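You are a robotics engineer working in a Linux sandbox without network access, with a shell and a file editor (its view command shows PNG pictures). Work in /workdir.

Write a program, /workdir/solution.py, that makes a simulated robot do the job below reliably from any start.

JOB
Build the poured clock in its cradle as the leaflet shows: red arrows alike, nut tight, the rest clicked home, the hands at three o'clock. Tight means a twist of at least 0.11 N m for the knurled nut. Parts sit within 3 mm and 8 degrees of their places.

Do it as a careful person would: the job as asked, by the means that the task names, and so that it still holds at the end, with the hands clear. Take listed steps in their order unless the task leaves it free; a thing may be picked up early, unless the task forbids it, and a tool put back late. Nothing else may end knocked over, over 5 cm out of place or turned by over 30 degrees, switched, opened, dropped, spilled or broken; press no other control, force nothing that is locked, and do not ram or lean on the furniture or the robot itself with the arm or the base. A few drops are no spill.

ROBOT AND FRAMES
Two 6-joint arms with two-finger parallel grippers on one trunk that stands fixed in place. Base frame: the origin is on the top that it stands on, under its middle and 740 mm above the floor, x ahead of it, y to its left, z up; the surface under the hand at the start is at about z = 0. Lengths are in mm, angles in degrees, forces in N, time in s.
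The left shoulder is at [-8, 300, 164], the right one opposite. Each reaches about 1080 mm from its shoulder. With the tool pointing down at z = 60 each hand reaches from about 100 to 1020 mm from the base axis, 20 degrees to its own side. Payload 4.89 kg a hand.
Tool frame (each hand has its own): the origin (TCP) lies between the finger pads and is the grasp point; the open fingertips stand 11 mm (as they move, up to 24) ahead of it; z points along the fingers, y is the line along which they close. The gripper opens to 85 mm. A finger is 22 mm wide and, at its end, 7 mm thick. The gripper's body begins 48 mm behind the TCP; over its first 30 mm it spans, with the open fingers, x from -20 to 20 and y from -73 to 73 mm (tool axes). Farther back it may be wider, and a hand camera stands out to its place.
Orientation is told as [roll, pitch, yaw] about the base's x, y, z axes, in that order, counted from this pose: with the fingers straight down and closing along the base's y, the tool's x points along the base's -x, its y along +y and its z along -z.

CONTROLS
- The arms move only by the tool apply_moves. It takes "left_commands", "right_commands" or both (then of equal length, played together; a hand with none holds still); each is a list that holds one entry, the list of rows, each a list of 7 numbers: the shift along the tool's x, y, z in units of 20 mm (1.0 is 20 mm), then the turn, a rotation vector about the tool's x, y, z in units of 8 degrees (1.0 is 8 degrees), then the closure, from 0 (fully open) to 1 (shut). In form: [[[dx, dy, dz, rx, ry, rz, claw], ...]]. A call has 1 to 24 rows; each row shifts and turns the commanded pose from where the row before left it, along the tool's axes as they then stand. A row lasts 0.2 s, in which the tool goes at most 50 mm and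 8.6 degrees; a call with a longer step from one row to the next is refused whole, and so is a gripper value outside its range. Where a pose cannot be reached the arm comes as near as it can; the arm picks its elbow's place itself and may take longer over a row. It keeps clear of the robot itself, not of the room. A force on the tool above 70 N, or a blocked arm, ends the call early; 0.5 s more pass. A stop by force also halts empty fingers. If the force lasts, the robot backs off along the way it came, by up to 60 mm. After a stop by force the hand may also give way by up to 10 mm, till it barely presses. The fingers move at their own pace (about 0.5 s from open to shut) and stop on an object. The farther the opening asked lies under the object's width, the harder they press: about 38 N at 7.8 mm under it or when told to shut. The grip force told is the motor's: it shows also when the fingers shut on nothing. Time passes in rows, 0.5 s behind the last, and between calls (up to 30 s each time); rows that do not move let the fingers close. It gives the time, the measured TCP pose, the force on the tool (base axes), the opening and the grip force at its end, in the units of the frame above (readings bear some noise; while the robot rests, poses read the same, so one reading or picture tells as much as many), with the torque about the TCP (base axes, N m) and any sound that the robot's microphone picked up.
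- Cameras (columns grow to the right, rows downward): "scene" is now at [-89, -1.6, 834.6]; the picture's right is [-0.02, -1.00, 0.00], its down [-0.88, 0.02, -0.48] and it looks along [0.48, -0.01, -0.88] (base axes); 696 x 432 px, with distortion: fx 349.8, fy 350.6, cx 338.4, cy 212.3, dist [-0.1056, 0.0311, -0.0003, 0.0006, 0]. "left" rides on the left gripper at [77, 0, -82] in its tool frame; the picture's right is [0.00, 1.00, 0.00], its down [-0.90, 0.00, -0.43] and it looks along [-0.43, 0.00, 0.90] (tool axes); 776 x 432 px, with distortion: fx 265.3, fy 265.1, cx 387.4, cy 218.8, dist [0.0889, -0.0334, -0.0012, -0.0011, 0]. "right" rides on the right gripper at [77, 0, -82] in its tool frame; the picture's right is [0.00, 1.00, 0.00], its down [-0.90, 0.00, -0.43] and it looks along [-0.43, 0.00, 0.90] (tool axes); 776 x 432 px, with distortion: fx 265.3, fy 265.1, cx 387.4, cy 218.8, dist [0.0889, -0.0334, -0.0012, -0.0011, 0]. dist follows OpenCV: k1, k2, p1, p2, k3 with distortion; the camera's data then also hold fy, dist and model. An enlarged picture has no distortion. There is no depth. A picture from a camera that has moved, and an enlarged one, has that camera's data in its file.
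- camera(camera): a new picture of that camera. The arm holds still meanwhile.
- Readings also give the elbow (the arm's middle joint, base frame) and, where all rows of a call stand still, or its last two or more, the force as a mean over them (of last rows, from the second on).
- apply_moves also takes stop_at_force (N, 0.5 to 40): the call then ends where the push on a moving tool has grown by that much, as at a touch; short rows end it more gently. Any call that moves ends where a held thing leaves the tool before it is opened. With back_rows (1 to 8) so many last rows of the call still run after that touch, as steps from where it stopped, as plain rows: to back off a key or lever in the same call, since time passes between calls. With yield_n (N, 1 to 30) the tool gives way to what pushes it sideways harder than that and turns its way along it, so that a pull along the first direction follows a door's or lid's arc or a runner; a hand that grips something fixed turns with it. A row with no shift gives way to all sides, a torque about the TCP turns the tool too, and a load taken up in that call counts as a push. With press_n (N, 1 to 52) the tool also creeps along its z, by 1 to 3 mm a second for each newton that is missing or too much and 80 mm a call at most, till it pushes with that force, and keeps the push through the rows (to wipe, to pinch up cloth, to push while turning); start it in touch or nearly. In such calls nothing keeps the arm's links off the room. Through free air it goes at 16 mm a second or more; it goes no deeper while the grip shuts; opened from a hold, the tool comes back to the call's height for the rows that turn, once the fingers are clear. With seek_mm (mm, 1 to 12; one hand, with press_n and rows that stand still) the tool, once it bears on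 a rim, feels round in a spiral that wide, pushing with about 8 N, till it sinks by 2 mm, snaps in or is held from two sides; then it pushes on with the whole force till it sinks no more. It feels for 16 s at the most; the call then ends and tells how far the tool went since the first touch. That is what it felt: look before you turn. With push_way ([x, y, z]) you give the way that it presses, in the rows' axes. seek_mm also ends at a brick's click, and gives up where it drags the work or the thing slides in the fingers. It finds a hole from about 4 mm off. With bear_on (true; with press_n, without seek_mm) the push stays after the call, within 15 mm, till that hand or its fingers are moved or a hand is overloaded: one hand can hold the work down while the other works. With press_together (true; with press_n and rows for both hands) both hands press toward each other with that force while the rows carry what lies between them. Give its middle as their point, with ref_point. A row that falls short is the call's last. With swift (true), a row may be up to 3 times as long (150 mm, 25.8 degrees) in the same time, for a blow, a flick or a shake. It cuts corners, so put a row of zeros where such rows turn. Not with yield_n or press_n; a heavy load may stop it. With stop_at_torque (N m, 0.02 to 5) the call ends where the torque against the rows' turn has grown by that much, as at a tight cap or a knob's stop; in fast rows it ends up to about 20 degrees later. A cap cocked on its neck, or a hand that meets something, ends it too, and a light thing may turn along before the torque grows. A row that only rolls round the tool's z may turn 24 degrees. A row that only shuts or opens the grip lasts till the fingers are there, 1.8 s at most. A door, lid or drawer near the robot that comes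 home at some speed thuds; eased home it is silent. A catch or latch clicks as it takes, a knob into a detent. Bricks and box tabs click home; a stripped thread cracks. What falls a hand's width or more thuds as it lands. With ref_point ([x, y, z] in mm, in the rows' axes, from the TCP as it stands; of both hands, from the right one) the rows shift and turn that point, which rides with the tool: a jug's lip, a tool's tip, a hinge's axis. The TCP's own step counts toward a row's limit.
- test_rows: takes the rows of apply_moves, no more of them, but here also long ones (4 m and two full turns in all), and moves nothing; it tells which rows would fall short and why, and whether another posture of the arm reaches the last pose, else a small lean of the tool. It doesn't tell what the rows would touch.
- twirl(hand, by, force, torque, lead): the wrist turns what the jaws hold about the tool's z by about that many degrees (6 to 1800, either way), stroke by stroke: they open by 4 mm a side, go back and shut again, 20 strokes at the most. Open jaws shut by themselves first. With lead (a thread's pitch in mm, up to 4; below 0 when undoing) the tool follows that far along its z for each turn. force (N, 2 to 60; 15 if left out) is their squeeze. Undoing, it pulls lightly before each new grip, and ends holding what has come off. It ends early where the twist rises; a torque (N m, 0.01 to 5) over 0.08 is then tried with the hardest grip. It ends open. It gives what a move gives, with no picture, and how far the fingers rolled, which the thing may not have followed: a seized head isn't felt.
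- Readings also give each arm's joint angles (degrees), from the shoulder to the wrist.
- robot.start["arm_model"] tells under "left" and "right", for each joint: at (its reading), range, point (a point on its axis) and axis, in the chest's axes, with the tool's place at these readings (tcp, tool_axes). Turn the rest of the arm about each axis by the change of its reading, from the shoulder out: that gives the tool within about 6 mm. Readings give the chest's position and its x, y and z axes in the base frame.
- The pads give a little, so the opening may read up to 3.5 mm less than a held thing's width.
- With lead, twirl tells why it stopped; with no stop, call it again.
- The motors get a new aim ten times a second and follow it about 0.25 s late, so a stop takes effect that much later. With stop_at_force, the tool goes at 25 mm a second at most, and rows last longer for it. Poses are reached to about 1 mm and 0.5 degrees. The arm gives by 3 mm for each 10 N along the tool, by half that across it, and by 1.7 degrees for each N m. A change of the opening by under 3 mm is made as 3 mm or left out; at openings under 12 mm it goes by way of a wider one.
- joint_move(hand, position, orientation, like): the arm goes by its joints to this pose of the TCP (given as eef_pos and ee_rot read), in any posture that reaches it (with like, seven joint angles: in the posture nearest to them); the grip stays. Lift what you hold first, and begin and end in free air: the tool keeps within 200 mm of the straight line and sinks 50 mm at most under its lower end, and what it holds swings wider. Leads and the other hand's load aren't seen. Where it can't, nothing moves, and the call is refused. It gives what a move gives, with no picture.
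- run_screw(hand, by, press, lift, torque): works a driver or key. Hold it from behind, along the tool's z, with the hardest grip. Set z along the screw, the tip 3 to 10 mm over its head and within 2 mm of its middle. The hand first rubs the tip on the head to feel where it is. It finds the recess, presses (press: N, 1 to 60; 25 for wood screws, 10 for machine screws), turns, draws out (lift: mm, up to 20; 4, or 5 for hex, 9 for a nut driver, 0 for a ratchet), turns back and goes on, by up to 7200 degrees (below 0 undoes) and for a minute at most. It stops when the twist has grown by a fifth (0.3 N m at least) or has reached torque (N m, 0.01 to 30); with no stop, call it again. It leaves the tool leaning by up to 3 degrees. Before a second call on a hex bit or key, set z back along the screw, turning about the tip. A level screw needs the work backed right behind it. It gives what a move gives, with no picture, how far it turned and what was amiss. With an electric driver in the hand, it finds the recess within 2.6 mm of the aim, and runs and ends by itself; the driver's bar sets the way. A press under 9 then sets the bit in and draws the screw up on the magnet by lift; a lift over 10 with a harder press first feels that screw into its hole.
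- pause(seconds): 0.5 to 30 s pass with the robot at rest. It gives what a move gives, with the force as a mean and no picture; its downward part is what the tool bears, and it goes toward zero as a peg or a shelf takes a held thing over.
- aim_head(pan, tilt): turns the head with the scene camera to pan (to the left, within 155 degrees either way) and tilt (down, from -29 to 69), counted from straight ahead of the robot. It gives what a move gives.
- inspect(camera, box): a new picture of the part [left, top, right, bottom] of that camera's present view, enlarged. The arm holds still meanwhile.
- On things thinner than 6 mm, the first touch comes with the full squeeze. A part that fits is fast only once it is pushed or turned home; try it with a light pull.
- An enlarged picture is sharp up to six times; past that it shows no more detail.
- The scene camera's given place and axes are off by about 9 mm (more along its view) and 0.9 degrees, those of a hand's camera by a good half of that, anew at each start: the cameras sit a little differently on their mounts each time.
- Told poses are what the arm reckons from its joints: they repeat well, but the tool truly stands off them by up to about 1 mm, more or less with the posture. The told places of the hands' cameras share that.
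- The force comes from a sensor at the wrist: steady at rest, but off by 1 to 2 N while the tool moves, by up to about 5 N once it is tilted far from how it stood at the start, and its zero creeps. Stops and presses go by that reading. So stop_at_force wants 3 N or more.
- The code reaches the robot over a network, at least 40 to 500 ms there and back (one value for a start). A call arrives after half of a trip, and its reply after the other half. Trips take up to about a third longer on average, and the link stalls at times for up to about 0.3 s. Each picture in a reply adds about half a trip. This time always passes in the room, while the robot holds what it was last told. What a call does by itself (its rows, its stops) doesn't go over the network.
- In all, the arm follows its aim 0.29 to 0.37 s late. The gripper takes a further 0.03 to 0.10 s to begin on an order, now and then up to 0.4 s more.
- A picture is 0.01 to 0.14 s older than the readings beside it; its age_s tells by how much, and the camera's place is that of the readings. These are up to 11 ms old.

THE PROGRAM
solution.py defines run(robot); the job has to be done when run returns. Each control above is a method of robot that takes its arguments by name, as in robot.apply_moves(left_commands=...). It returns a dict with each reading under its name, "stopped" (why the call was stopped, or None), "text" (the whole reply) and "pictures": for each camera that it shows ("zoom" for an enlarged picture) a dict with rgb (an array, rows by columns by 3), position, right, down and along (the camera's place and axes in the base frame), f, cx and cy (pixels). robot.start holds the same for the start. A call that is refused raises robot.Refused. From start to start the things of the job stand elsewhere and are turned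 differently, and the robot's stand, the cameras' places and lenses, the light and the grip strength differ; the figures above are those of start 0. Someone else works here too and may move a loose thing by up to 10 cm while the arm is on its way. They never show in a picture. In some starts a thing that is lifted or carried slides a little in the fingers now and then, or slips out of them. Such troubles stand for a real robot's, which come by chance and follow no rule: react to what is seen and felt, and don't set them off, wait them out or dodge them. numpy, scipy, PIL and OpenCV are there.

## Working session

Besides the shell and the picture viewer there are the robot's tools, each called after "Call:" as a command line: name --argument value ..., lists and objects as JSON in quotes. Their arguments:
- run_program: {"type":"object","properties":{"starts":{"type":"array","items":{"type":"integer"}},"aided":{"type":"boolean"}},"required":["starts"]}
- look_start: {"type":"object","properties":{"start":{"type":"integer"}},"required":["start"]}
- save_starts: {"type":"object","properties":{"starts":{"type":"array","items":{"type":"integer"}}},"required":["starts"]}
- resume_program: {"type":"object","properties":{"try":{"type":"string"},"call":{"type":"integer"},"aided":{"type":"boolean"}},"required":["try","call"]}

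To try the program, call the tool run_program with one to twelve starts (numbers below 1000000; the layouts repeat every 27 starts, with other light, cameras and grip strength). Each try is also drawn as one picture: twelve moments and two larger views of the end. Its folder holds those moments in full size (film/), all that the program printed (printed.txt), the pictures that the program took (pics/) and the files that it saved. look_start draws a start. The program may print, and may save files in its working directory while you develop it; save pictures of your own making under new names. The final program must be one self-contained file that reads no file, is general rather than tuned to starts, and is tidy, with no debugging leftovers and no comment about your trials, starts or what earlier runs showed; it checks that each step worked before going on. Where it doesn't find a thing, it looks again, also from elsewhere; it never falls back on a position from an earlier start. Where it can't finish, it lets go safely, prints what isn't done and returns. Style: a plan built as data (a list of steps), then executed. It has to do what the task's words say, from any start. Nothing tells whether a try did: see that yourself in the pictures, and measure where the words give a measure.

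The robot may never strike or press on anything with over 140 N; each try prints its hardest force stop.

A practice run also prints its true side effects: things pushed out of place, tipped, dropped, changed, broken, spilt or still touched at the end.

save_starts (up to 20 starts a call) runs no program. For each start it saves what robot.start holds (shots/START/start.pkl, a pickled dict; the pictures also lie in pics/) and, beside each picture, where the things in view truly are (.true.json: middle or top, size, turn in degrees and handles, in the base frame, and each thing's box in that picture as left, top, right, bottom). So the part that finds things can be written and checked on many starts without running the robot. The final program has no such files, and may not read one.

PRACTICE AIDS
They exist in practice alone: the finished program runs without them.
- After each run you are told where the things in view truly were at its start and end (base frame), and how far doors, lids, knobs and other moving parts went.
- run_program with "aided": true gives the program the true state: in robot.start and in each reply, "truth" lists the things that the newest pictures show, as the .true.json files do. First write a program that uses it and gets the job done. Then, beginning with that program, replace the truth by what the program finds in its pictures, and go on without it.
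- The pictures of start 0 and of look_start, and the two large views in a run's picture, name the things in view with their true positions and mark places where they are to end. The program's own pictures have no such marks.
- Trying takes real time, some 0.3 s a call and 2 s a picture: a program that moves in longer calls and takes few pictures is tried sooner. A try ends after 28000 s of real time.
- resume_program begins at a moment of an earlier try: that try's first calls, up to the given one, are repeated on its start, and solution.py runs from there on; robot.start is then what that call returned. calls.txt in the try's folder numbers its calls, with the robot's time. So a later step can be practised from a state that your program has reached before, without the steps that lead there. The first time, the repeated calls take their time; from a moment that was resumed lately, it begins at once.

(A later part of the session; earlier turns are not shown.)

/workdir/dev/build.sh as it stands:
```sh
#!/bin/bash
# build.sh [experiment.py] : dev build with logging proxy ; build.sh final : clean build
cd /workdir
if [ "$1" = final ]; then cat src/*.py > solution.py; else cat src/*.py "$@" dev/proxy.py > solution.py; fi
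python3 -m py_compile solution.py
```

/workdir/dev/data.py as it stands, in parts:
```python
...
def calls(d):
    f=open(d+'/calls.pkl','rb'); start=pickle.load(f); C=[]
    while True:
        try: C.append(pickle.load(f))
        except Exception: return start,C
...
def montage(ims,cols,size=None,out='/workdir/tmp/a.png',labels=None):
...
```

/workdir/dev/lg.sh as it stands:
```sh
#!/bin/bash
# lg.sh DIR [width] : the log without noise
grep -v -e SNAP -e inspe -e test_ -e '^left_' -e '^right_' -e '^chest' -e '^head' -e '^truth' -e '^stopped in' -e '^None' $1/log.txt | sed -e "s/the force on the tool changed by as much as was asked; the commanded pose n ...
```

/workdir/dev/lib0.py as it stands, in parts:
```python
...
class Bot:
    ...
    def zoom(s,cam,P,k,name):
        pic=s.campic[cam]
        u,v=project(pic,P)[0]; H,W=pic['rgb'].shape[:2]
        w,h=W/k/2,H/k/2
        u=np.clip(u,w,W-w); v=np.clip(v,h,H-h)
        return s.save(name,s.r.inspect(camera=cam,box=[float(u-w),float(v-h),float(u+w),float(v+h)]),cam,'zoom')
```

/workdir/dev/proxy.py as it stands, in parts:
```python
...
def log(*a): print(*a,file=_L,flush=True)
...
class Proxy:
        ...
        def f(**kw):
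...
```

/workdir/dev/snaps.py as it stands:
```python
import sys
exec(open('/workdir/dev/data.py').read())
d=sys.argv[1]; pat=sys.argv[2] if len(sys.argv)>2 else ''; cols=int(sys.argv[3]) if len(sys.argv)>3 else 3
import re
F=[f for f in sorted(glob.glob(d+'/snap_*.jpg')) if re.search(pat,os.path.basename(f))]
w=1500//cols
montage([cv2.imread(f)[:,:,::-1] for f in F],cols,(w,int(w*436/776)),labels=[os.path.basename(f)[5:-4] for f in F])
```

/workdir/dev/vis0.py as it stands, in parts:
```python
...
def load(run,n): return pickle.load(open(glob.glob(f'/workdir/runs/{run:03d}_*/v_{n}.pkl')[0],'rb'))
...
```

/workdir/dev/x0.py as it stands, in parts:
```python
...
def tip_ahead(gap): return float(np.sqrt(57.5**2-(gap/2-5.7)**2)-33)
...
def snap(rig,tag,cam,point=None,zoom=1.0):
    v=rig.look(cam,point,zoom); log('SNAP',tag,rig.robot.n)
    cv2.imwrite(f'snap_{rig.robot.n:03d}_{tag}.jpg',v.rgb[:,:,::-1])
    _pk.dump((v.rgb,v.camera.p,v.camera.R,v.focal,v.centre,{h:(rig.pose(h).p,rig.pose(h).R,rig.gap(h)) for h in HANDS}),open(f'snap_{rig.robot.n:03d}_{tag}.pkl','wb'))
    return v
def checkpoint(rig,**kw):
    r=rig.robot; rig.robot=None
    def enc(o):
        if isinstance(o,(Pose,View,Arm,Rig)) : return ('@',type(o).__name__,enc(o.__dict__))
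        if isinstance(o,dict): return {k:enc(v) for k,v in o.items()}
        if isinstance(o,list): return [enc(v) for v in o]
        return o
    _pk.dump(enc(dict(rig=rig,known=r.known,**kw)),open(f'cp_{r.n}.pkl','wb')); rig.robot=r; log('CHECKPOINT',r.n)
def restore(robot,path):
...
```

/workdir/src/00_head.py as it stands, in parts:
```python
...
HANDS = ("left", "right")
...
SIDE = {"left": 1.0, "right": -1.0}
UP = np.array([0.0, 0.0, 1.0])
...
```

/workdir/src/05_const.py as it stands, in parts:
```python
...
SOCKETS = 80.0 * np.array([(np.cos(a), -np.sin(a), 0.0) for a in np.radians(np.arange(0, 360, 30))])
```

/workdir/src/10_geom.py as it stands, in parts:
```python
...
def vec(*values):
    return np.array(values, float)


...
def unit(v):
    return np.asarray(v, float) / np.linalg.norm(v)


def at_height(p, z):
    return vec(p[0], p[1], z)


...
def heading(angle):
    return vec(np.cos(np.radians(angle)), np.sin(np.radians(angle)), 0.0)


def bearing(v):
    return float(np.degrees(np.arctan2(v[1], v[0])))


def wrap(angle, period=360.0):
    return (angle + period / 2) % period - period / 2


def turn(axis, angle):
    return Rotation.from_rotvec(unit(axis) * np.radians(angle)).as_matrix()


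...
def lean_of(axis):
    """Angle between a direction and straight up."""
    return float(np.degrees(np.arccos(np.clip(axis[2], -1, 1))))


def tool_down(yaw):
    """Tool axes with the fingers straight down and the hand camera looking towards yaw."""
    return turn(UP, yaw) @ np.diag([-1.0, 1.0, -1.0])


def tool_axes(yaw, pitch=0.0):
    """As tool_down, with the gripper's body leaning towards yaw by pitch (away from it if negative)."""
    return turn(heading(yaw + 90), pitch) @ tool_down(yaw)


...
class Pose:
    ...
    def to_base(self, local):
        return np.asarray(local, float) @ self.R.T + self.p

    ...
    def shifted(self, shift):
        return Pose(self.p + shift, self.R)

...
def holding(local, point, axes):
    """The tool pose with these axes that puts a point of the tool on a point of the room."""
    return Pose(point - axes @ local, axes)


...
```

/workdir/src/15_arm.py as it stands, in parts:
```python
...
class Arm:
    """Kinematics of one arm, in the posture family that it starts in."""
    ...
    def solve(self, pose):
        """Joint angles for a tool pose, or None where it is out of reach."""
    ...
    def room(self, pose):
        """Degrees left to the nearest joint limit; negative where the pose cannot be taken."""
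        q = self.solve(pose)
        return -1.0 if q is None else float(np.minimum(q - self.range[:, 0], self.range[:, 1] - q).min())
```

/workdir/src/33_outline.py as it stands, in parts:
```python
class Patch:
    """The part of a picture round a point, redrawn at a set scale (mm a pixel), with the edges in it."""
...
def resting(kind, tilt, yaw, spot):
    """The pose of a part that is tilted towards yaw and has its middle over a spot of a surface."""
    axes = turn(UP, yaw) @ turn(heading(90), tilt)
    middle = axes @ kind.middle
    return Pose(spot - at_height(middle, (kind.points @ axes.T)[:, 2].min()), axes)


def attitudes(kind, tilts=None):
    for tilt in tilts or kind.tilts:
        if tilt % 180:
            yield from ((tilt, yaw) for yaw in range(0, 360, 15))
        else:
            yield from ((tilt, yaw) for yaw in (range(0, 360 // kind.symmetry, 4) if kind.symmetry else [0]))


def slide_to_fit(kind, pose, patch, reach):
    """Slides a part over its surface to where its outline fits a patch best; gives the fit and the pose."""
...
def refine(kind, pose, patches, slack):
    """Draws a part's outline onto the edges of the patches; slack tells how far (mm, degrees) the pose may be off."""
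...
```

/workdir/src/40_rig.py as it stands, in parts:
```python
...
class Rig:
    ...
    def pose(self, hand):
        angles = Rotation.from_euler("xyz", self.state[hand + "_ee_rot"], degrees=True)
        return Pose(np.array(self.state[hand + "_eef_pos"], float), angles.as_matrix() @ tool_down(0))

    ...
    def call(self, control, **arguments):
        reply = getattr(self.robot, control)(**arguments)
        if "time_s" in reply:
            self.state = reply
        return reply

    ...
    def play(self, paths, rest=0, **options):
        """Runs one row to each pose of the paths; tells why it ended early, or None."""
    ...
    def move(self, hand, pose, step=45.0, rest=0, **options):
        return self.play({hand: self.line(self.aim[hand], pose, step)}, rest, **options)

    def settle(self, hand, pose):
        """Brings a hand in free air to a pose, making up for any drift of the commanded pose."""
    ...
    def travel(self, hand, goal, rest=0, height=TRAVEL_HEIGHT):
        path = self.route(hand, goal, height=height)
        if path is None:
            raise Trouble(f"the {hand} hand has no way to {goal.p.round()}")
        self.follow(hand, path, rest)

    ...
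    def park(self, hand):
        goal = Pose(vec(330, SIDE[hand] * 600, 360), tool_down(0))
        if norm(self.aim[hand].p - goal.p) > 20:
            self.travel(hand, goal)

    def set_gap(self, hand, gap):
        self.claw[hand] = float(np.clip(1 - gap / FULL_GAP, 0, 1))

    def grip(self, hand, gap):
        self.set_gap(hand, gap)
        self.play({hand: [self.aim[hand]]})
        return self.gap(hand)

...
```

View /workdir/start0/pics/000_scene.png

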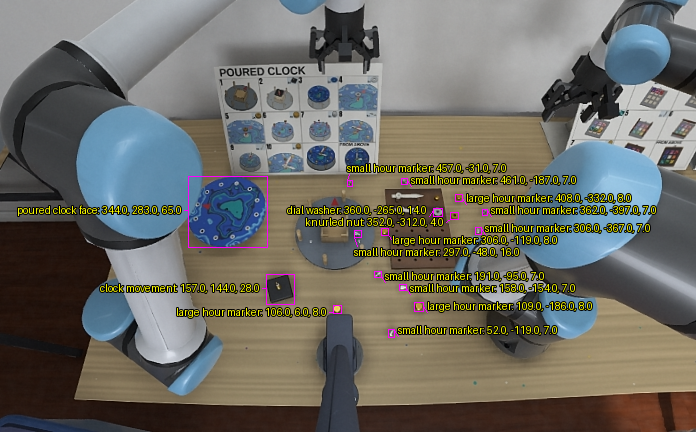

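```bash
cd /workdir && ls tmp | head -50; ls runs/003_start0 runs/003_start0/pics runs/004_start0/pics | head -60; ls shots/0 shots/0/pics; cat shots/0/pics/000_left.true.json | head -c 1500
```

```text
a.png
b.png
m0.png
m1.png
m2.png
m3.png
m4.png
rackobs.pkl
t.py
t2.py
runs/003_start0:
calls.txt
film
film.png
pics
printed.txt
solution.py

runs/003_start0/pics:
000_left.json
000_left.png
000_right.json
000_right.png
000_scene.json
000_scene.png
001_zoom.json
001_zoom.png
002_zoom.json
002_zoom.png
003_zoom.json
003_zoom.png
004_zoom.json
004_zoom.png
005_zoom.json
005_zoom.png
006_zoom.json
006_zoom.png
007_zoom.json
007_zoom.png
008_zoom.json
008_zoom.png
009_zoom.json
009_zoom.png
010_zoom.json
010_zoom.png
011_zoom.json
011_zoom.png
012_zoom.json
012_zoom.png
013_zoom.json
013_zoom.png
014_zoom.json
014_zoom.png

runs/004_start0/pics:
000_left.json
000_left.png
000_right.json
000_right.png
000_scene.json
000_scene.png
002_right.json
002_right.png
006_left.json
006_left.png
shots/0:
pics
start.pkl

shots/0/pics:
000_left.json
000_left.png
000_left.true.json
000_right.json
000_right.png
000_right.true.json
000_scene.json
000_scene.png
000_scene.true.json
{"time_s": 0.0, "things": [{"name": "clock movement", "centre": [157.0, 144.0, 28.0], "size": [56.0, 56.0, 56.0], "yaw": -74.0, "tilt": 0, "foot_top_z": [0.0, 57.0]}, {"name": "poured clock face", "centre": [344.0, 283.0, 65.0], "size": [200.0, 200.0, 9.0], "yaw": -11.0, "tilt": 0, "foot_top_z": [60.0, 69.0], "box": [607, -122, 806, 65]}, {"name": "dial washer", "centre": [360.0, -265.0, 14.0], "size": [24.0, 24.0, 3.0], "yaw": -90.0, "tilt": 0, "foot_top_z": [12.0, 15.0], "box": [130, -64, 157, -34]}, {"name": "knurled nut", "centre": [352.0, -312.0, 4.0], "size": [20.0, 20.0, 8.0], "yaw": -61.0, "tilt": 0, "foot_top_z":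 [0.0, 8.0], "box": [93, -66, 118, -39]}, {"name": "large hour marker", "centre": [408.0, -332.0, 8.0], "size": [18.0, 18.0, 16.0], "yaw": -133.0, "tilt": 0, "foot_top_z": [0.0, 17.0], "box": [89, -2, 113, 19]}, {"name": "large hour marker", "centre": [106.0, 6.0, 8.0], "size": [18.0, 18.0, 16.0], "yaw": 92.0, "tilt": 0, "foot_top_z": [0.0, 17.0]}, {"name": "large hour marker", "centre": [109.0, -186.0, 8.0], "size": [18.0, 18.0, 16.0], "yaw": -10.0, "tilt": 0, "foot_top_z": [0.0, 17.0]}, {"name": "large hour marker", "centre": [306.0, -119.0, 8.0], "size": [18.0, 18.0, 16.0], "yaw": 106.0, "tilt": 0, "foot_top_z": [0.0, 17.0], "box": [264, -129, 286, -108]}, {"name": "small hour marker", "centre": [52.0, -119.0, 7.0], "size": [13.0, 13.0, 16.0], "yaw": -35.0, "tilt": 90, "foot_top_z": [0.0, 13.0]}, {"name": "small hour marker", "centre": [297.0, -48.0, 16.0]
```

```bash
cd /workdir && python3 - <<'E'
exec(open('/workdir/dev/data.py').read())
F=sorted(glob.glob('runs/003_start0/pics/*zoom.png'))
montage([cv2.imread(f)[:,:,::-1] for f in F],5,(300,180),labels=[f[-12:-9] for f in F])
E
```

```text
(no output)
```

View /workdir/tmp/a.png

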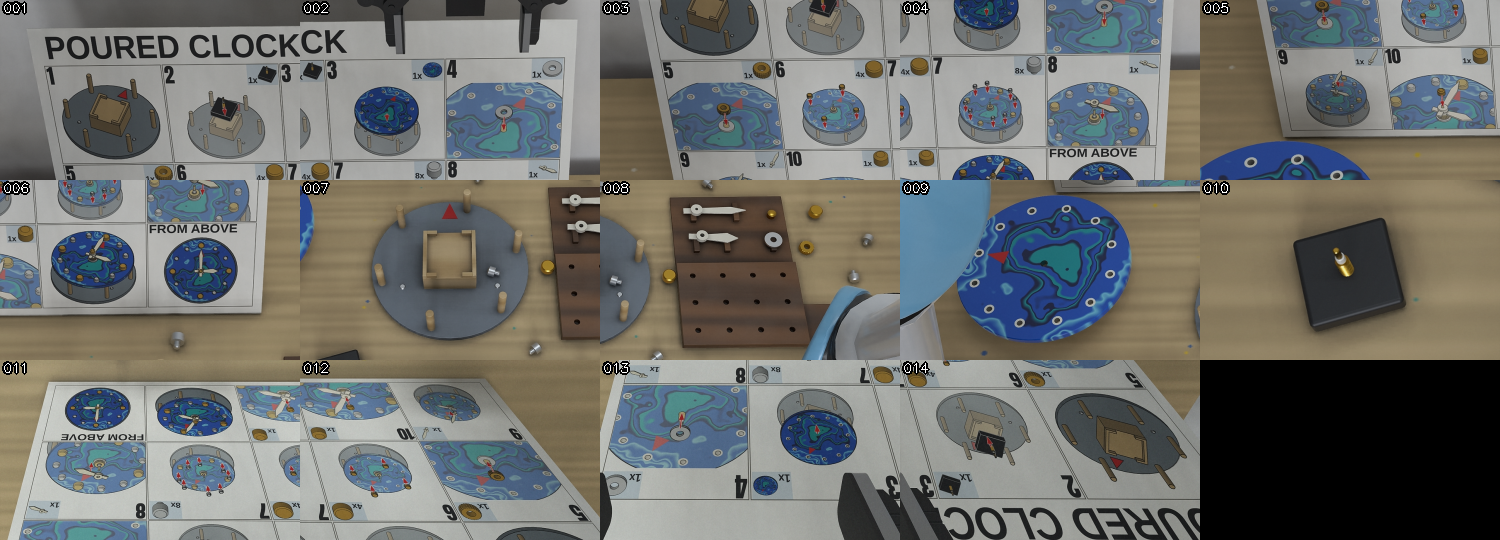

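```bash
cd /workdir && python3 - <<'E'
exec(open('/workdir/dev/data.py').read())
st=pickle.load(open('shots/0/start.pkl','rb'))
chest = Pose(np.array(st["chest position"]), np.array(st["chest axes"]).T)
A={h:Arm(st['arm_model'][h],chest) for h in HANDS}
print(A['left'].range, A['right'].range)
def leaning(b,p,yaw): return turn(heading(b+90),p)@tool_down(yaw)
for M in (vec(330,0,200),vec(330,150,200),vec(330,-100,200),vec(400,0,220)):
  for h in HANDS:
    b=90*SIDE[h]
    print(M,h,[(yaw,round(A[h].room(Pose(M,leaning(b,45,yaw))))) for yaw in (0,90,180,-90)], A[h].solve(Pose(M,leaning(b,45,0))))
T=pickle.load(open('runs/016_start0/cp_135.pkl','rb'))['known']
for t in T.values():
    if any(k in t['name'] for k in('small','large','hand','centre cap')): print(t['name'],t['centre'],t['yaw'],t['tilt'])
E
tail -5 runs/016_start0/printed.txt
```

```text
[[-170.  170.]
 [ -95.  112.]
 [   2.  164.]
 [ -66.  273.]
 [-170.  170.]
 [-175.  175.]] [[-170.  170.]
 [ -95.  112.]
 [   2.  164.]
 [ -66.  273.]
 [-170.  170.]
 [-175.  175.]]
[330.   0. 200.] left [(0, 27), (90, 27), (180, 24), (-90, 27)] [ 21.22  -7.54 136.79 149.16  48.77  28.79]
[330.   0. 200.] right [(0, 27), (90, 27), (180, 24), (-90, 27)] [ 21.31  -7.46 136.75 149.25  48.79  28.86]
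[330. 150. 200.] left [(0, 22), (90, 22), (180, 6), (-90, 22)] [ -7.71 -29.08 141.71 105.    45.51 -10.82]
[330. 150. 200.] right [(0, 44), (90, 44), (180, 44), (-90, 35)] [ 39.78  11.89 120.14 164.64  57.07  49.64]
[ 330. -100.  200.] left [(0, 37), (90, 37), (180, 37), (-90, 37)] [ 34.54   5.95 126.52 162.03  54.38  44.24]
[ 330. -100.  200.] right [(0, 22), (90, 22), (180, -1), (-90, 22)] [  3.17 -22.81 141.79 122.14  45.09   4.46]
[400.   0. 220.] left [(0, 37), (90, 37), (180, 19), (-90, 37)] [ 17.62  -2.2  127.47 142.12  47.63  24.2 ]
[400.   0. 220.] right [(0, 37), (90, 37), (180, 19), (-90, 37)] [ 17.7   -2.14 127.43 142.19  47.65  24.27]
large hour marker [408.0, -332.0, 8.0] -133.0 0
large hour marker [106.0, 6.0, 8.0] 92.0 0
large hour marker [109.0, -186.0, 8.0] -10.0 0
large hour marker [306.0, -119.0, 8.0] 106.0 0
small hour marker [52.0, -119.0, 7.0] -35.0 90
small hour marker [297.0, -48.0, 16.0] -110.0 90
small hour marker [158.0, -154.0, 7.0] -91.0 90
small hour marker [191.0, -95.0, 7.0] 126.0 90
small hour marker [362.0, -397.0, 7.0] 146.0 90
small hour marker [461.0, -187.0, 7.0] -142.0 90
small hour marker [457.0, -31.0, 7.0] 172.0 90
small hour marker [306.0, -367.0, 7.0] 0.0 90
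short hour hand [365.0, -184.0, 15.0] -94.0 0
real 103 s
```

```bash
cd /workdir && cat >> dev/x0.py <<'E'
def leaning(b,p,yaw): return turn(heading(b+90),p)@tool_down(yaw)
def xfit(k,views,spot,tilts=None):
    reach=k.reach+11
    rough=Patch(views[0],spot+UP*7,reach,0.5)
    s,p=max((slide_to_fit(k,resting(k,tl,yaw,spot),rough,6) for tl,yaw in attitudes(k,tilts)),key=lambda a:a[0])
    s,p=refine(k,p,[Patch(v,p.to_base(k.middle),reach,0.28) for v in views],vec(5,5,0.3,1,1,30))
    log('FIT',k.name,round(s,2),p.to_base(k.middle).round(1),round(lean_of(p.R[:,2])),round(bearing(p.R[:,2])),round(p.yaw))
    return p
E
cat > dev/e12.py <<'E'
def run(robot):
    d=restore(robot,'/workdir/runs/016_start0/cp_135.pkl'); rig=d['rig']; cr=d['cr']; c=d['c']; f=d['f']
    g,t='right','left'
    for w,k,off in ((vec(362,-397,0),11,vec(0,0,0)),(vec(306,-367,0),10,vec(1.5,0,0))):
        rig.set_gap(g,14)
        rig.travel(g,holding(vec(0,0,80),w,tool_down(0)),rest=2); v1=snap(rig,'small',g,w,4)
        p=xfit(SMALL,[v1],w,[90]); a=bearing(p.R[:,2])
        yaw=wrap(a,180); camside=abs(wrap(yaw-a))>90
        def G(p): 
            a=bearing(p.R[:,2]); return Pose(at_height(p.p-12.5*p.R[:,2],1.2+24.5),tool_down(yaw+wrap(a-yaw,180)))
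        rig.travel(g,G(p).shifted(UP*35),rest=2); v2=snap(rig,'small2',g,w,4)
        p=xfit(SMALL,[v2,v1],at_height(p.to_base(SMALL.middle),0),[90])
        rig.move(g,G(p).shifted(UP*15),rest=1); rig.settle(g,G(p).shifted(UP*15))
        log(rig.move(g,G(p),stop_at_force=6)); snap(rig,'down',g,p.p,5); rig.grip(g,0); snap(rig,'gripped',g,p.p,5)
        M=vec(330,-20,200); ax=unit(vec(0,1,1))
        local=vec((1 if camside else -1)*12.5,0,24.5+1.2-6.5)
        H=holding(local,M,leaning(-90,45,-90 if camside else 90))
        rig.travel(g,H,rest=2); rig.settle(g,H)
        rig.set_gap(t,24)
        T=holding(vec(0,0,24.5+2.5),M,leaning(90,45,0))
        rig.travel(t,T.shifted(ax*35),rest=2,height=230); rig.settle(t,T.shifted(ax*35))
        snap(rig,'meet',t,M,4); snap(rig,'meet',g,M,3); snap(rig,'meet','scene',M,5)
        log(rig.move(t,T,stop_at_force=5)); snap(rig,'meet2',t,M,4)
        rig.grip(t,0); rig.call('pause',seconds=0.5); snap(rig,'both',t,M,4); snap(rig,'both',g,M,3)
        rig.grip(g,16); rig.move(g,H.shifted(vec(0,-40,0)-ax*10)); snap(rig,'taken',t,M,4); snap(rig,'taken',g,M,3)
        rig.travel(g,Pose(vec(330,-380,200),tool_down(0)))
        s=f.to_base(SOCKETS[k])+off
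        N=Pose(s+UP*(24.5+2.5),tool_down(0))
        rig.travel(t,N.shifted(UP*11),rest=2); rig.settle(t,N.shifted(UP*11)); snap(rig,'over',t,s+UP*8,5)
        checkpoint(rig,cr=cr,c=c,f=f)
        log(rig.move(t,N.shifted(-UP*3),step=2,stop_at_force=4)); snap(rig,'touch',t,s+UP*8,5)
        rig.play({t:[rig.aim[t]]*4},press_n=8)
        rig.play({t:[rig.aim[t]]*4},press_n=26)
        rig.grip(t,22); rig.move(t,N.shifted(UP*50),rest=1); snap(rig,'done',t,s,5)
        rig.travel(t,Pose(vec(330,330,220),tool_down(0)))
    checkpoint(rig,cr=cr,c=c,f=f)
E
dev/build.sh dev/x0.py dev/e12.py
```

```text
(no output)
```

Call:
resume_program --try "runs/016_start0" --call 135 --aided true

```text
start 0: the program ran to its end; ended at 427 s after 91 calls; force stops 0; side effects: none; picture: runs/018_start0/film.png
truly, at the start (base frame, mm): clock movement middle [157.0, 144.0, 28.0], turned -74.0 degrees; poured clock face middle [344.0, 283.0, 65.0], turned -11.0 degrees; dial washer middle [360.0, -265.0, 14.0], turned -90.0 degrees; knurled nut middle [352.0, -312.0, 4.0], turned -61.0 degrees; large hour marker middle [408.0, -332.0, 8.0], turned -133.0 degrees; large hour marker middle [106.0, 6.0, 8.0], turned 92.0 degrees; large hour marker middle [109.0, -186.0, 8.0], turned -10.0 degrees; large hour marker middle [306.0, -119.0, 8.0], turned 106.0 degrees; small hour marker middle [52.0, -119.0, 7.0], turned -35.0 degrees; small hour marker middle [297.0, -48.0, 16.0], turned -110.0 degrees; small hour marker middle [158.0, -154.0, 7.0], turned -91.0 degrees; small hour marker middle [191.0, -95.0, 7.0], turned 126.0 degrees; small hour marker middle [362.0, -397.0, 7.0], turned 146.0 degrees; small hour marker middle [461.0, -187.0, 7.0],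 turned -142.0 degrees; small hour marker middle [457.0, -31.0, 7.0], turned 172.0 degrees; small hour marker middle [306.0, -367.0, 7.0], turned 0.0 degrees
truly, at the end (base frame, mm): clock movement middle [311.0, 10.0, 72.0], turned -180.0 degrees; poured clock face middle [310.0, 10.0, 64.0], turned -91.0 degrees; dial washer middle [311.0, 11.0, 70.0], turned -91.0 degrees; knurled nut middle [311.0, 10.0, 76.0], turned -164.0 degrees; large hour marker middle [408.0, -332.0, 8.0], turned -133.0 degrees; large hour marker middle [106.0, 6.0, 8.0], turned 92.0 degrees; large hour marker middle [109.0, -186.0, 8.0], turned -10.0 degrees; large hour marker middle [306.0, -119.0, 8.0], turned 106.0 degrees; small hour marker middle [52.0, -119.0, 7.0], turned -35.0 degrees; small hour marker middle [297.0, -48.0, 16.0], turned -110.0 degrees; small hour marker middle [158.0, -154.0, 7.0], turned -91.0 degrees; small hour marker middle [191.0, -95.0, 7.0], turned 126.0 degrees; small hour marker middle [381.0, 49.0, 72.0], turned -100.0 degrees; small hour marker middle [461.0, -187.0, 7.0], turned -142.0 degrees; small hour marker middle [457.0, -31.0, 7.0], turned 172.0 degrees; small hour marker middle [352.0, 79.0, 72.0], turned -79.0 degrees
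real 151 s
```

```bash
cd /workdir && dev/lg.sh runs/018_start0 200 | head -48; python3 dev/snaps.py runs/018_start0 '_1[3-7][0-9]_' 4
```

```text
137 apply t=329.6  R14 p[360.9 -397.6 80.5] r[0.0 -0.1 0.0] F[0.3 -0.2 -0.5] g13.7/0 
FIT small marker 0.53 [ 361.9 -395.8    6.4] 90 -35 -26
140 apply t=333.0  R11 p[349.1 -388.6 61.1] r[0.0 -0.1 -35.0] F[0.3 -0.4 -0.8] g13.7/0 
FIT small marker 0.54 [ 362.  -395.8    6.5] 90 -34 -21
142 apply t=334.4  R2 p[349.4 -388.8 41.1] r[0.0 -0.1 -34.0] F[-0.3 -0.2 -0.1] g13.7/0 
143 apply t=335.8  R3 p[350.5 -388.7 41.0] r[0.1 -0.1 -34.0] F[-0.4 0.1 -0.2] g13.7/0 
144 apply t=337.2 {'saf': 6} R1 p[350.5 -388.1 25.9] r[0.0 -0.1 -34.0] F[-0.4 0.0 -0.2] g13.7/0 
146 apply t=338.5  R1 p[350.5 -388.1 25.8] r[0.1 -0.1 -34.0] F[-0.6 0.0 -0.1] g5.5/36 
149 apply t=344.4  R24 p[331.5 -58.4 202.3] r[5.5 -42.8 81.9] F[0.5 0.0 -2.6] g5.5/36 
150 apply t=345.8  R3 p[330.4 -42.8 205.2] r[0.1 -44.8 89.8] F[1.1 0.2 -2.7] g5.5/36 
152 apply t=349.8  L16 p[327.2 23.3 242.7] r[-44.9 0.4 -0.2] F[-0.1 -0.6 0.9] g23.5/0 
153 apply t=351.2  L3 p[330.6 23.4 243.8] r[-45.0 -0.2 -0.2] F[-0.5 0.2 1.0] g23.5/0 
157 apply t=353.8 {'saf': 5} L1 p[330.0 -1.3 219.1] r[-44.9 -0.2 -0.2] F[-0.2 0.2 1.0] g23.5/0 
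159 apply t=355.1  L1 p[330.0 -1.3 219.3] r[-45.0 -0.2 -0.2] F[-0.5 0.1 1.6] g12.7/38 
160 pause t=356.2 {'seconds': 0.5} L p[330.0 -1.3 219.3] r[-45.0 -0.2 -0.2] F[-0.5 -0.0 1.8] g12.7/38 R p[330.5 -42.6 205.1] r[0.1 -44.7 89.8] F[0.9 0.2 -3.5] g5.5/36 
163 apply t=357.7  R1 p[330.4 -42.7 205.1] r[0.1 -45.1 89.8] F[0.8 -0.0 -2.9] g16.1/0 
164 apply t=358.9  R2 p[330.4 -89.1 198.2] r[0.1 -45.2 89.7] F[0.4 0.7 -2.8] g16.1/0 
168 apply t=363.5  R17 p[331.0 -379.7 200.1] r[0.1 0.1 0.0] F[-0.2 0.3 -0.4] g16.1/0 
170 apply t=366.1  L9 p[378.2 50.3 107.2] r[0.0 -0.1 -0.1] F[0.3 0.1 1.0] g12.7/38 
CHECKPOINT 171
172 apply t=367.9 {'saf': 4} L7 p[377.8 50.4 102.4] r[0.0 -0.1 -0.1] F[0.4 1.0 0.9] g12.7/38 stopped in row 5 (left hand): TOUCH
174 apply t=369.6 {'press_n': 8} L4 p[378.5 49.9 97.9] r[-0.1 -0.1 -0.1] F[-0.6 0.5 3.5] g12.7/38 
175 apply t=371.2 {'press_n': 26} L4 p[378.9 49.7 96.1] r[-0.2 -0.2 -0.1] F[-4.2 0.8 20.1] g12.7/38 
176 apply t=373.4  L1 p[378.8 49.8 96.4] r[-0.2 -0.2 -0.1] F[0.1 -0.1 1.2] g21.6/0 
177 apply t=374.8  L3 p[377.5 51.7 137.2] r[0.1 0.1 -0.1] F[0.7 0.5 0.2] g21.6/0 
180 apply t=377.2  L7 p[329.1 329.8 210.4] r[-0.1 0.0 -0.1] F[0.7 0.7 0.7] g21.6/0 
182 apply t=379.3  R6 p[306.7 -367.1 80.1] r[0.1 0.0 0.0] F[-0.0 0.1 -0.6] g12.7/0 
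FIT small marker 0.56 [ 305.7 -366.3    6.5] 90 180 2
185 apply t=381.8  R7 p[319.8 -365.4 61.4] r[0.1 0.1 0.0] F[0.1 0.1 -0.5] g12.7/0 
FIT small marker 0.56 [ 305.8 -366.4    6.4] 90 180 6
187 apply t=383.3  R2 p[320.0 -365.8 41.1] r[0.1 0.1 0.0] F[-0.5 0.8 0.2] g12.7/0 
188 apply t=384.7  R3 p[319.7 -366.6 40.8] r[0.1 0.1 0.0] F[-0.3 0.4 0.3] g12.7/0 
189 apply t=386.1 {'saf': 6} R1 p[319.9 -366.5 25.3] r[0.1 0.1 0.0] F[-0.2 0.0 0.4] g12.7/0 
191 apply t=387.4  R1 p[319.8 -366.5 25.2] r[0.1 0.1 0.0] F[-0.3 0.0 0.4] g5.5/36 
194 apply t=392.8  R22 p[329.5 -43.0 204.8] r[0.4 44.8 -89.6] F[0.6 0.7 -2.5] g5.5/36 
196 apply t=395.9  L11 p[329.4 24.0 234.4] r[-44.9 0.2 -0.2] F[-0.2 -0.7 1.1] g24.7/0 
197 apply t=397.3  L3 p[330.4 24.0 241.4] r[-44.9 -0.1 0.2] F[-0.1 0.3 0.6] g24.7/0 
198 apply t=398.6  L3 p[329.3 24.1 243.3] r[-44.9 -0.1 0.2] F[-0.4 0.2 0.6] g24.7/0 
202 apply t=401.2 {'saf': 5} L1 p[329.4 -0.7 218.1] r[-44.9 -0.1 0.2] F[0.1 0.1 0.9] g24.7/0 
204 apply t=402.6  L1 p[329.4 -0.8 218.7] r[-45.0 -0.1 0.2] F[-0.3 -0.4 2.7] g13.2/38 
205 pause t=403.7 {'seconds': 0.5} L p[329.4 -0.8 218.7] r[-45.0 -0.1 0.2] F[-0.3 -0.6 3.4] g13.2/38 R p[329.5 -42.7 204.3] r[0.0 45.0 -89.9] F[0.2 1.0 -5.3] g5.5/36 
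208 apply t=405.1  R1 p[329.6 -42.6 204.6] r[0.0 45.0 -89.8] F[0.6 0.3 -3.3] g16.1/0 
209 apply t=406.3  R2 p[329.9 -89.3 197.5] r[0.0 45.1 -89.9] F[0.5 0.5 -2.6] g16.1/0 
213 apply t=410.9  R17 p[330.1 -379.9 200.5] r[0.0 0.0 0.0] F[-0.3 0.6 0.0] g16.1/0 
215 apply t=413.6  L9 p[350.5 80.3 106.5] r[0.0 0.1 0.1] F[0.6 0.3 0.9] g13.2/38 
216 apply t=414.9  L3 p[350.5 80.2 106.7] r[0.0 0.1 0.1] F[0.3 0.5 0.9] g13.2/37 
CHECKPOINT 217
218 apply t=417.3 {'saf': 4} L7 p[350.6 79.3 97.2] r[0.0 0.2 0.1] F[0.3 0.3 1.0] g12.7/38 stopped in row 7 (left hand): TOUCH
```

View /workdir/tmp/a.png

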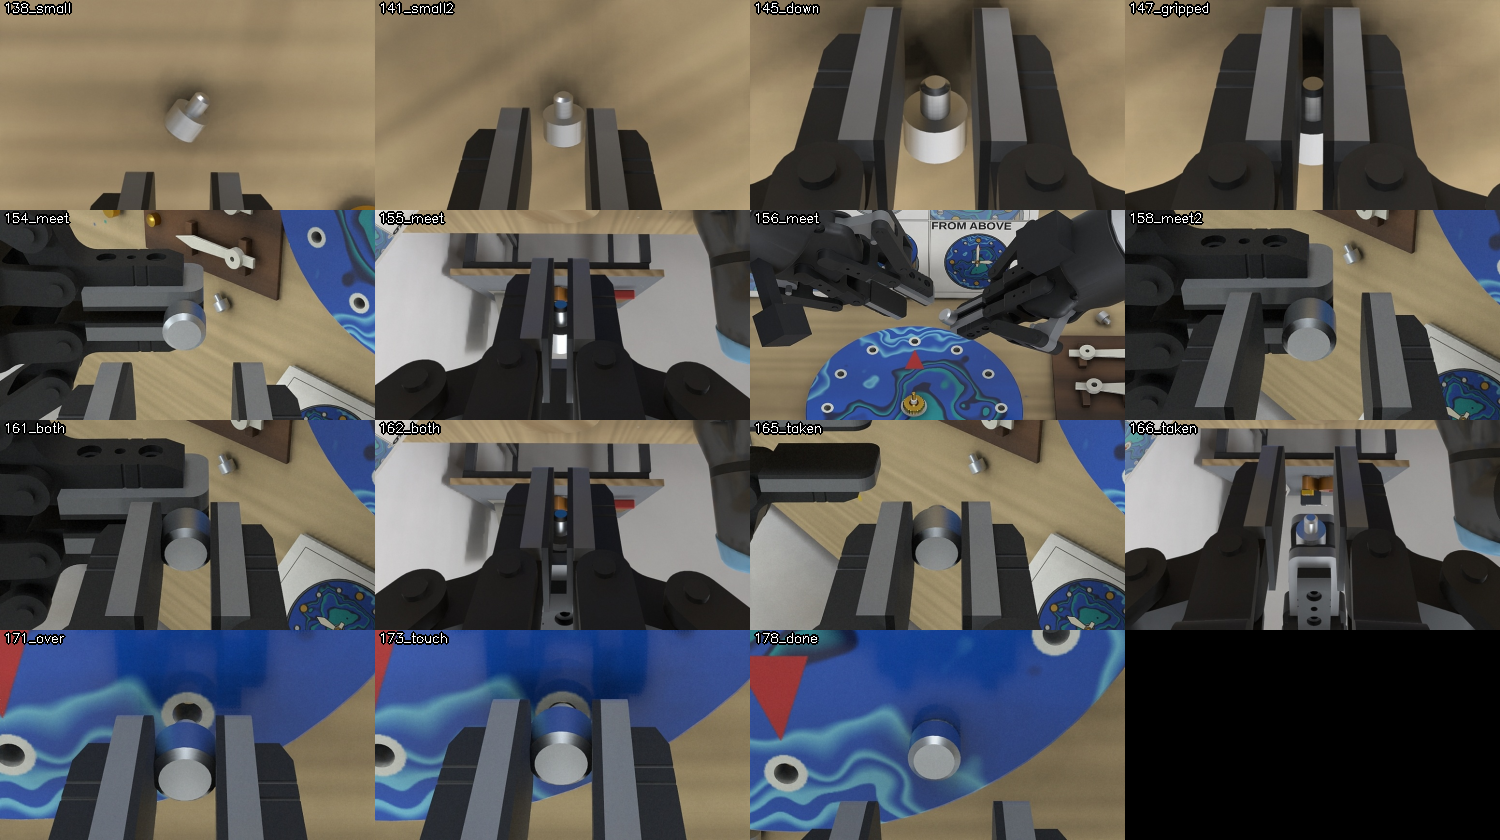

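```bash
cd /workdir && dev/lg.sh runs/018_start0 200 | tail -8
ls runs/018_start0/cp*; python3 - <<'E'
exec(open('/workdir/dev/data.py').read())
s,C=calls('/workdir/runs/018_start0')
for c in C:
    if c[0] in (174,175): print(c[3]['text'][:1500].split('truth')[0][-500:], [k for k in c[3] if k not in ('truth',)])
E
```

```text
CHECKPOINT 217
218 apply t=417.3 {'saf': 4} L7 p[350.6 79.3 97.2] r[0.0 0.2 0.1] F[0.3 0.3 1.0] g12.7/38 stopped in row 7 (left hand): TOUCH
220 apply t=419.0 {'press_n': 8} L4 p[350.5 79.0 96.9] r[0.0 -0.1 0.1] F[0.8 0.8 7.3] g12.7/38 
221 apply t=420.7 {'press_n': 26} L4 p[351.1 79.0 95.9] r[-0.2 -0.1 0.1] F[-2.3 0.6 20.7] g12.7/38 
222 apply t=422.7  L1 p[351.1 79.0 96.3] r[-0.2 -0.1 0.1] F[0.2 -0.1 0.6] g21.6/0 
223 apply t=424.1  L3 p[348.6 80.0 137.0] r[0.3 -0.2 0.1] F[0.4 0.4 0.3] g21.6/0 
226 apply t=426.5  L7 p[329.3 329.8 210.9] r[0.1 -0.2 0.1] F[0.7 0.4 0.9] g21.6/0 
CHECKPOINT 226
runs/018_start0/cp_171.pkl
runs/018_start0/cp_217.pkl
runs/018_start0/cp_226.pkl
, 200.1]
right_ee_rot: [0.1, 0.1, 0.0]
right_force: [-0.3, 0.4, -0.2]
right_mean force: [-0.35, 0.42, -0.14]
right_wrist_torque: [-0.07, -0.05, -0.01]
right_finger_gap: 16.1
right_finger_force: 0.0
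right_joint angles: [-20.9, -35.5, 0.0, 135.5, 99.8, 90.0, -20.9]
right_elbow: [-167.9, -325.0, 509.9]
left joints allow a turn about the tool's z of: [200.0, -140.0]
chest position: [-0.1, -0.2, 163.8]
chest axes: [[1.0, 0.0, 0.0001], [0.0, 1.0, 0.0], [-0.0001, 0.0, 1.0]]
head pan, tilt: [-0.1, 64.0] ['stopped', 'text', 'time_s', 'left_eef_pos', 'left_ee_rot', 'left_force', 'left_mean force', 'left_wrist_torque', 'left_finger_gap', 'left_finger_force', 'left_joint angles', 'left_elbow', 'right_eef_pos', 'right_ee_rot', 'right_force', 'right_mean force', 'right_wrist_torque', 'right_finger_gap', 'right_finger_force', 'right_joint angles', 'right_elbow', "left joints allow a turn about the tool's z of", 'chest position', 'chest axes', 'head pan, tilt', 'pictures']
7, 200.2]
right_ee_rot: [0.1, 0.0, 0.0]
right_force: [-0.2, 0.3, 0.0]
right_mean force: [-0.34, 0.45, -0.09]
right_wrist_torque: [-0.04, -0.03, -0.01]
right_finger_gap: 16.1
right_finger_force: 0.1
right_joint angles: [-20.9, -35.6, 0.0, 135.5, 99.8, 90.0, -20.9]
right_elbow: [-167.9, -325.0, 509.9]
left joints allow a turn about the tool's z of: [200.0, -140.0]
chest position: [-0.1, -0.2, 163.8]
chest axes: [[1.0, 0.0, 0.0003], [0.0, 1.0, 0.0], [-0.0003, 0.0, 1.0]]
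head pan, tilt: [-0.1, 64.0] ['stopped', 'text', 'time_s', 'left_eef_pos', 'left_ee_rot', 'left_force', 'left_mean force', 'left_wrist_torque', 'left_finger_gap', 'left_finger_force', 'left_joint angles', 'left_elbow', 'right_eef_pos', 'right_ee_rot', 'right_force', 'right_mean force', 'right_wrist_torque', 'right_finger_gap', 'right_finger_force', 'right_joint angles', 'right_elbow', "left joints allow a turn about the tool's z of", 'chest position', 'chest axes', 'head pan, tilt', 'pictures']
```

```bash
cd /workdir && cat > dev/e13.py <<'E'
def run(robot):
    d=restore(robot,'/workdir/runs/018_start0/cp_226.pkl'); rig=d['rig']; cr=d['cr']; c=d['c']; f=d['f']
    h='left'; rig.aim[h]=rig.pose(h); rig.set_gap(h,0)
    def up(h,dz):
        rig.move(h,rig.aim[h].shifted(UP*dz),rest=2); rig.aim[h]=rig.pose(h)
    for k,F in ((11,35),(10,52)):
        s=f.to_base(SOCKETS[k]); N=Pose(s+UP*(24.3+9.5),tool_down(0))
        rig.travel(h,N.shifted(UP*8),rest=2); rig.settle(h,N.shifted(UP*8))
        rig.move(h,N.shifted(-UP*2),step=2,stop_at_force=4)
        rig.play({h:[rig.aim[h]]*10},press_n=F)
        rig.play({h:[rig.aim[h]]*5},press_n=3)
        up(h,30)
        rig.travel(h,N.shifted(UP*8),rest=2); rig.settle(h,N.shifted(UP*8))
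        rig.move(h,N.shifted(-UP*2),step=2,stop_at_force=4); up(h,30)
    rig.park(h); h='right'
    rack=cr.p-vec(45,220,0); c=f.p
    log('CENTRE',c)
    for kind,w,z,yaw in ((HOUR_HAND,rack+vec(95,28,12),82,-90),(MINUTE_HAND,rack+vec(145,18,12),89,0),(CAP,rack+vec(141,-60,4),95.5,None)):
        rig.set_gap(h,28)
        rig.travel(h,holding(vec(0,0,90),w,tool_down(0)),rest=2); v1=snap(rig,'part',h,w,2.5)
        p=xfit(kind,[v1],w,[0]); y0=p.yaw if yaw is not None else 0
        def G(p): return Pose(p.p+UP*(tip_ahead(kind.width)+1.2),tool_down(p.yaw if yaw is not None else 0))
        rig.travel(h,G(p).shifted(UP*45),rest=2); v2=snap(rig,'part2',h,p.to_base(kind.middle),2.5)
        p=xfit(kind,[v2,v1],at_height(p.to_base(kind.middle),w[2]),[0])
        rig.move(h,G(p).shifted(UP*12),rest=1); rig.settle(h,G(p).shifted(UP*12))
        log(rig.move(h,G(p),stop_at_force=6)); rig.grip(h,0); snap(rig,'gripped',h,p.p,4)
        N=Pose(at_height(c,z+tip_ahead(kind.width)+1.2),tool_down(yaw or 0))
        A=N.shifted(UP*(104-z))
        rig.travel(h,A,rest=2); rig.settle(h,A); snap(rig,'over',h,at_height(c,100),5)
        checkpoint(rig,cr=cr,c=c,f=f)
        log(rig.move(h,N.shifted(-UP*3),step=3,stop_at_force=4)); snap(rig,'touch',h,at_height(c,100),5)
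        rig.play({h:[rig.aim[h]]*4},press_n=8)
        rig.play({h:[rig.aim[h]]*8},press_n=18)
        rig.play({h:[rig.aim[h]]*8},press_n=30)
        rig.play({h:[rig.aim[h]]*5},press_n=3)
        rig.grip(h,26); up(h,50); snap(rig,'done',h,at_height(c,95),4)
    rig.travel(h,holding(vec(0,0,40),at_height(c,90),tool_axes(-90,55)),rest=2); snap(rig,'side',h,at_height(c,90),5)
    checkpoint(rig,cr=cr,c=c,f=f)
E
dev/build.sh dev/x0.py dev/e13.py
```

```text
(no output)
```

Call:
resume_program --try "runs/018_start0" --call 226 --aided true

```text
start 0: the program ran to its end; ended at 557 s after 95 calls; force stops 0; side effects: none; picture: runs/019_start0/film.png
truly, at the start (base frame, mm): clock movement middle [157.0, 144.0, 28.0], turned -74.0 degrees; poured clock face middle [344.0, 283.0, 65.0], turned -11.0 degrees; dial washer middle [360.0, -265.0, 14.0], turned -90.0 degrees; knurled nut middle [352.0, -312.0, 4.0], turned -61.0 degrees; large hour marker middle [408.0, -332.0, 8.0], turned -133.0 degrees; large hour marker middle [106.0, 6.0, 8.0], turned 92.0 degrees; large hour marker middle [109.0, -186.0, 8.0], turned -10.0 degrees; large hour marker middle [306.0, -119.0, 8.0], turned 106.0 degrees; small hour marker middle [52.0, -119.0, 7.0], turned -35.0 degrees; small hour marker middle [297.0, -48.0, 16.0], turned -110.0 degrees; small hour marker middle [158.0, -154.0, 7.0], turned -91.0 degrees; small hour marker middle [191.0, -95.0, 7.0], turned 126.0 degrees; small hour marker middle [362.0, -397.0, 7.0], turned 146.0 degrees; small hour marker middle [461.0, -187.0, 7.0], turned -142.0 degrees; small hour marker middle [457.0, -31.0, 7.0], turned 172.0 degrees; small hour marker middle [306.0, -367.0, 7.0], turned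 0.0 degrees
truly, at the end (base frame, mm): clock movement middle [311.0, 10.0, 72.0], turned -180.0 degrees; poured clock face middle [310.0, 9.0, 64.0], turned -91.0 degrees; dial washer middle [311.0, 10.0, 70.0], turned -91.0 degrees; knurled nut middle [311.0, 10.0, 76.0], turned -164.0 degrees; large hour marker middle [408.0, -332.0, 8.0], turned -133.0 degrees; large hour marker middle [106.0, 6.0, 8.0], turned 92.0 degrees; large hour marker middle [109.0, -186.0, 8.0], turned -10.0 degrees; large hour marker middle [306.0, -119.0, 8.0], turned 106.0 degrees; small hour marker middle [52.0, -119.0, 7.0], turned -35.0 degrees; small hour marker middle [158.0, -154.0, 7.0], turned -91.0 degrees; small hour marker middle [191.0, -95.0, 7.0], turned 126.0 degrees; small hour marker middle [380.0, 48.0, 70.0], turned -100.0 degrees; small hour marker middle [461.0, -187.0, 7.0], turned -142.0 degrees; small hour marker middle [457.0, -31.0, 7.0], turned 172.0 degrees; small hour marker middle [352.0, 78.0, 70.0], turned -79.0 degrees; short hour hand middle [311.0, -6.0, 85.0], turned -90.0 degrees
real 150 s
```

```bash
cd /workdir && dev/lg.sh runs/019_start0 170 | grep -e press -e saf -e FIT -e CENTRE -e CHECK -e heard| sed -e 's/ r\[[^]]*\]//' -e 's/apply t=[0-9.]* //'; python3 dev/snaps.py runs/019_start0 'grip|over|touch|done|side' 4
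```

```text
230 {'saf': 4} L5 p[378.2 50.6 103.4] F[0.3 0.4 1.4] g0.0/28 stopped in row 5 (left hand): TOUCH
231 {'press_n': 35} L10 p[377.8 50.7 101.8] F[-5.9 4.9 29.7] g0.0/28 heard: snap
232 {'press_n': 3} L5 p[377.8 50.7 102.2] F[-0.8 1.1 8.5] g0.0/28 
236 {'saf': 4} L5 p[378.1 50.6 102.2] F[-0.2 1.0 3.9] g0.0/28 
240 {'saf': 4} L5 p[349.2 80.1 103.5] F[0.1 0.4 1.7] g0.0/28 stopped in row 5 (left hand): TOUCH
241 {'press_n': 52} L10 p[348.9 79.9 101.9] F[-10.2 7.5 42.0] g0.0/28 heard: snap
242 {'press_n': 3} L5 p[348.9 79.9 102.4] F[-3.0 2.7 14.1] g0.0/28 
246 {'saf': 4} L5 p[349.3 79.8 102.3] F[0.4 0.5 1.8] g0.0/27 stopped in row 5 (left hand): TOUCH
CENTRE [309.17449436  10.39216706  69.19802586]
FIT hour hand 0.78 [ 365.5 -183.2   15.6] 2 -150 -93
FIT hour hand 0.64 [ 364.9 -183.    16.3] 2 159 -94
257 {'saf': 6} R1 p[366.4 -166.8 39.0] F[-0.5 0.1 0.2] g28.1/0 
CHECKPOINT 262
263 {'saf': 4} R9 p[309.5 10.6 109.6] F[-0.6 0.8 1.3] g16.1/38 stopped in row 9 (right hand): TOUCH
265 {'press_n': 8} R4 p[309.8 10.9 109.4] F[-1.2 0.1 6.6] g16.1/38 
266 {'press_n': 18} R8 p[309.7 10.8 108.0] F[-3.1 0.4 15.6] g16.1/38 heard: snap
267 {'press_n': 30} R8 p[310.0 10.9 104.0] F[-5.3 -1.4 26.7] g16.1/37 
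268 {'press_n': 3} R5 p[310.0 10.4 104.1] F[-1.5 1.6 7.3] g16.1/38 
FIT minute hand 0.82 [ 409.8 -189.2   15.4] 2 -116 -89
FIT minute hand 0.82 [ 409.4 -189.2   16. ] 1 -155 -90
279 {'saf': 6} R1 p[409.0 -163.3 38.3] F[-0.3 0.4 0.0] g28.8/0 
CHECKPOINT 286
287 {'saf': 4} R7 p[309.7 11.1 126.8] F[-0.5 0.3 0.6] g16.1/38 stopped in row 4 (right hand): TOUCH
289 {'press_n': 8} R4 p[309.7 11.2 126.7] F[-1.9 -1.2 7.3] g16.1/37 
290 {'press_n': 18} R8 p[310.1 11.5 124.7] F[-3.4 -1.9 15.7] g16.1/37 
291 {'press_n': 30} R8 p[310.9 11.6 112.1] F[-2.1 -1.1 20.4] g15.1/38 
292 {'press_n': 3} R5 p[309.9 11.2 112.3] F[-0.3 0.9 7.2] g15.1/37 
FIT cap 0.92 [ 405.9 -269.7    9.1] 0 -10 -2
FIT cap 0.92 [ 405.9 -269.8    9.2] 1 -6 -2
304 {'saf': 6} R1 p[405.1 -270.1 29.9] F[-0.2 0.1 -0.1] g29.3/0 
CHECKPOINT 309
310 {'saf': 4} R4 p[309.8 10.1 129.9] F[-0.5 0.3 1.2] g11.5/38 stopped in row 3 (right hand): TOUCH
312 {'press_n': 8} R4 p[310.2 10.8 129.7] F[-2.0 -0.7 7.2] g11.5/38 
313 {'press_n': 18} R8 p[310.7 10.8 128.9] F[-3.2 -0.4 15.9] g12.0/38 
314 {'press_n': 30} R8 p[311.6 13.0 127.0] F[-3.1 2.2 26.6] g12.0/38 
315 {'press_n': 3} R5 p[310.3 10.4 127.9] F[-0.5 1.8 8.5] g12.0/37 
CHECKPOINT 321
```

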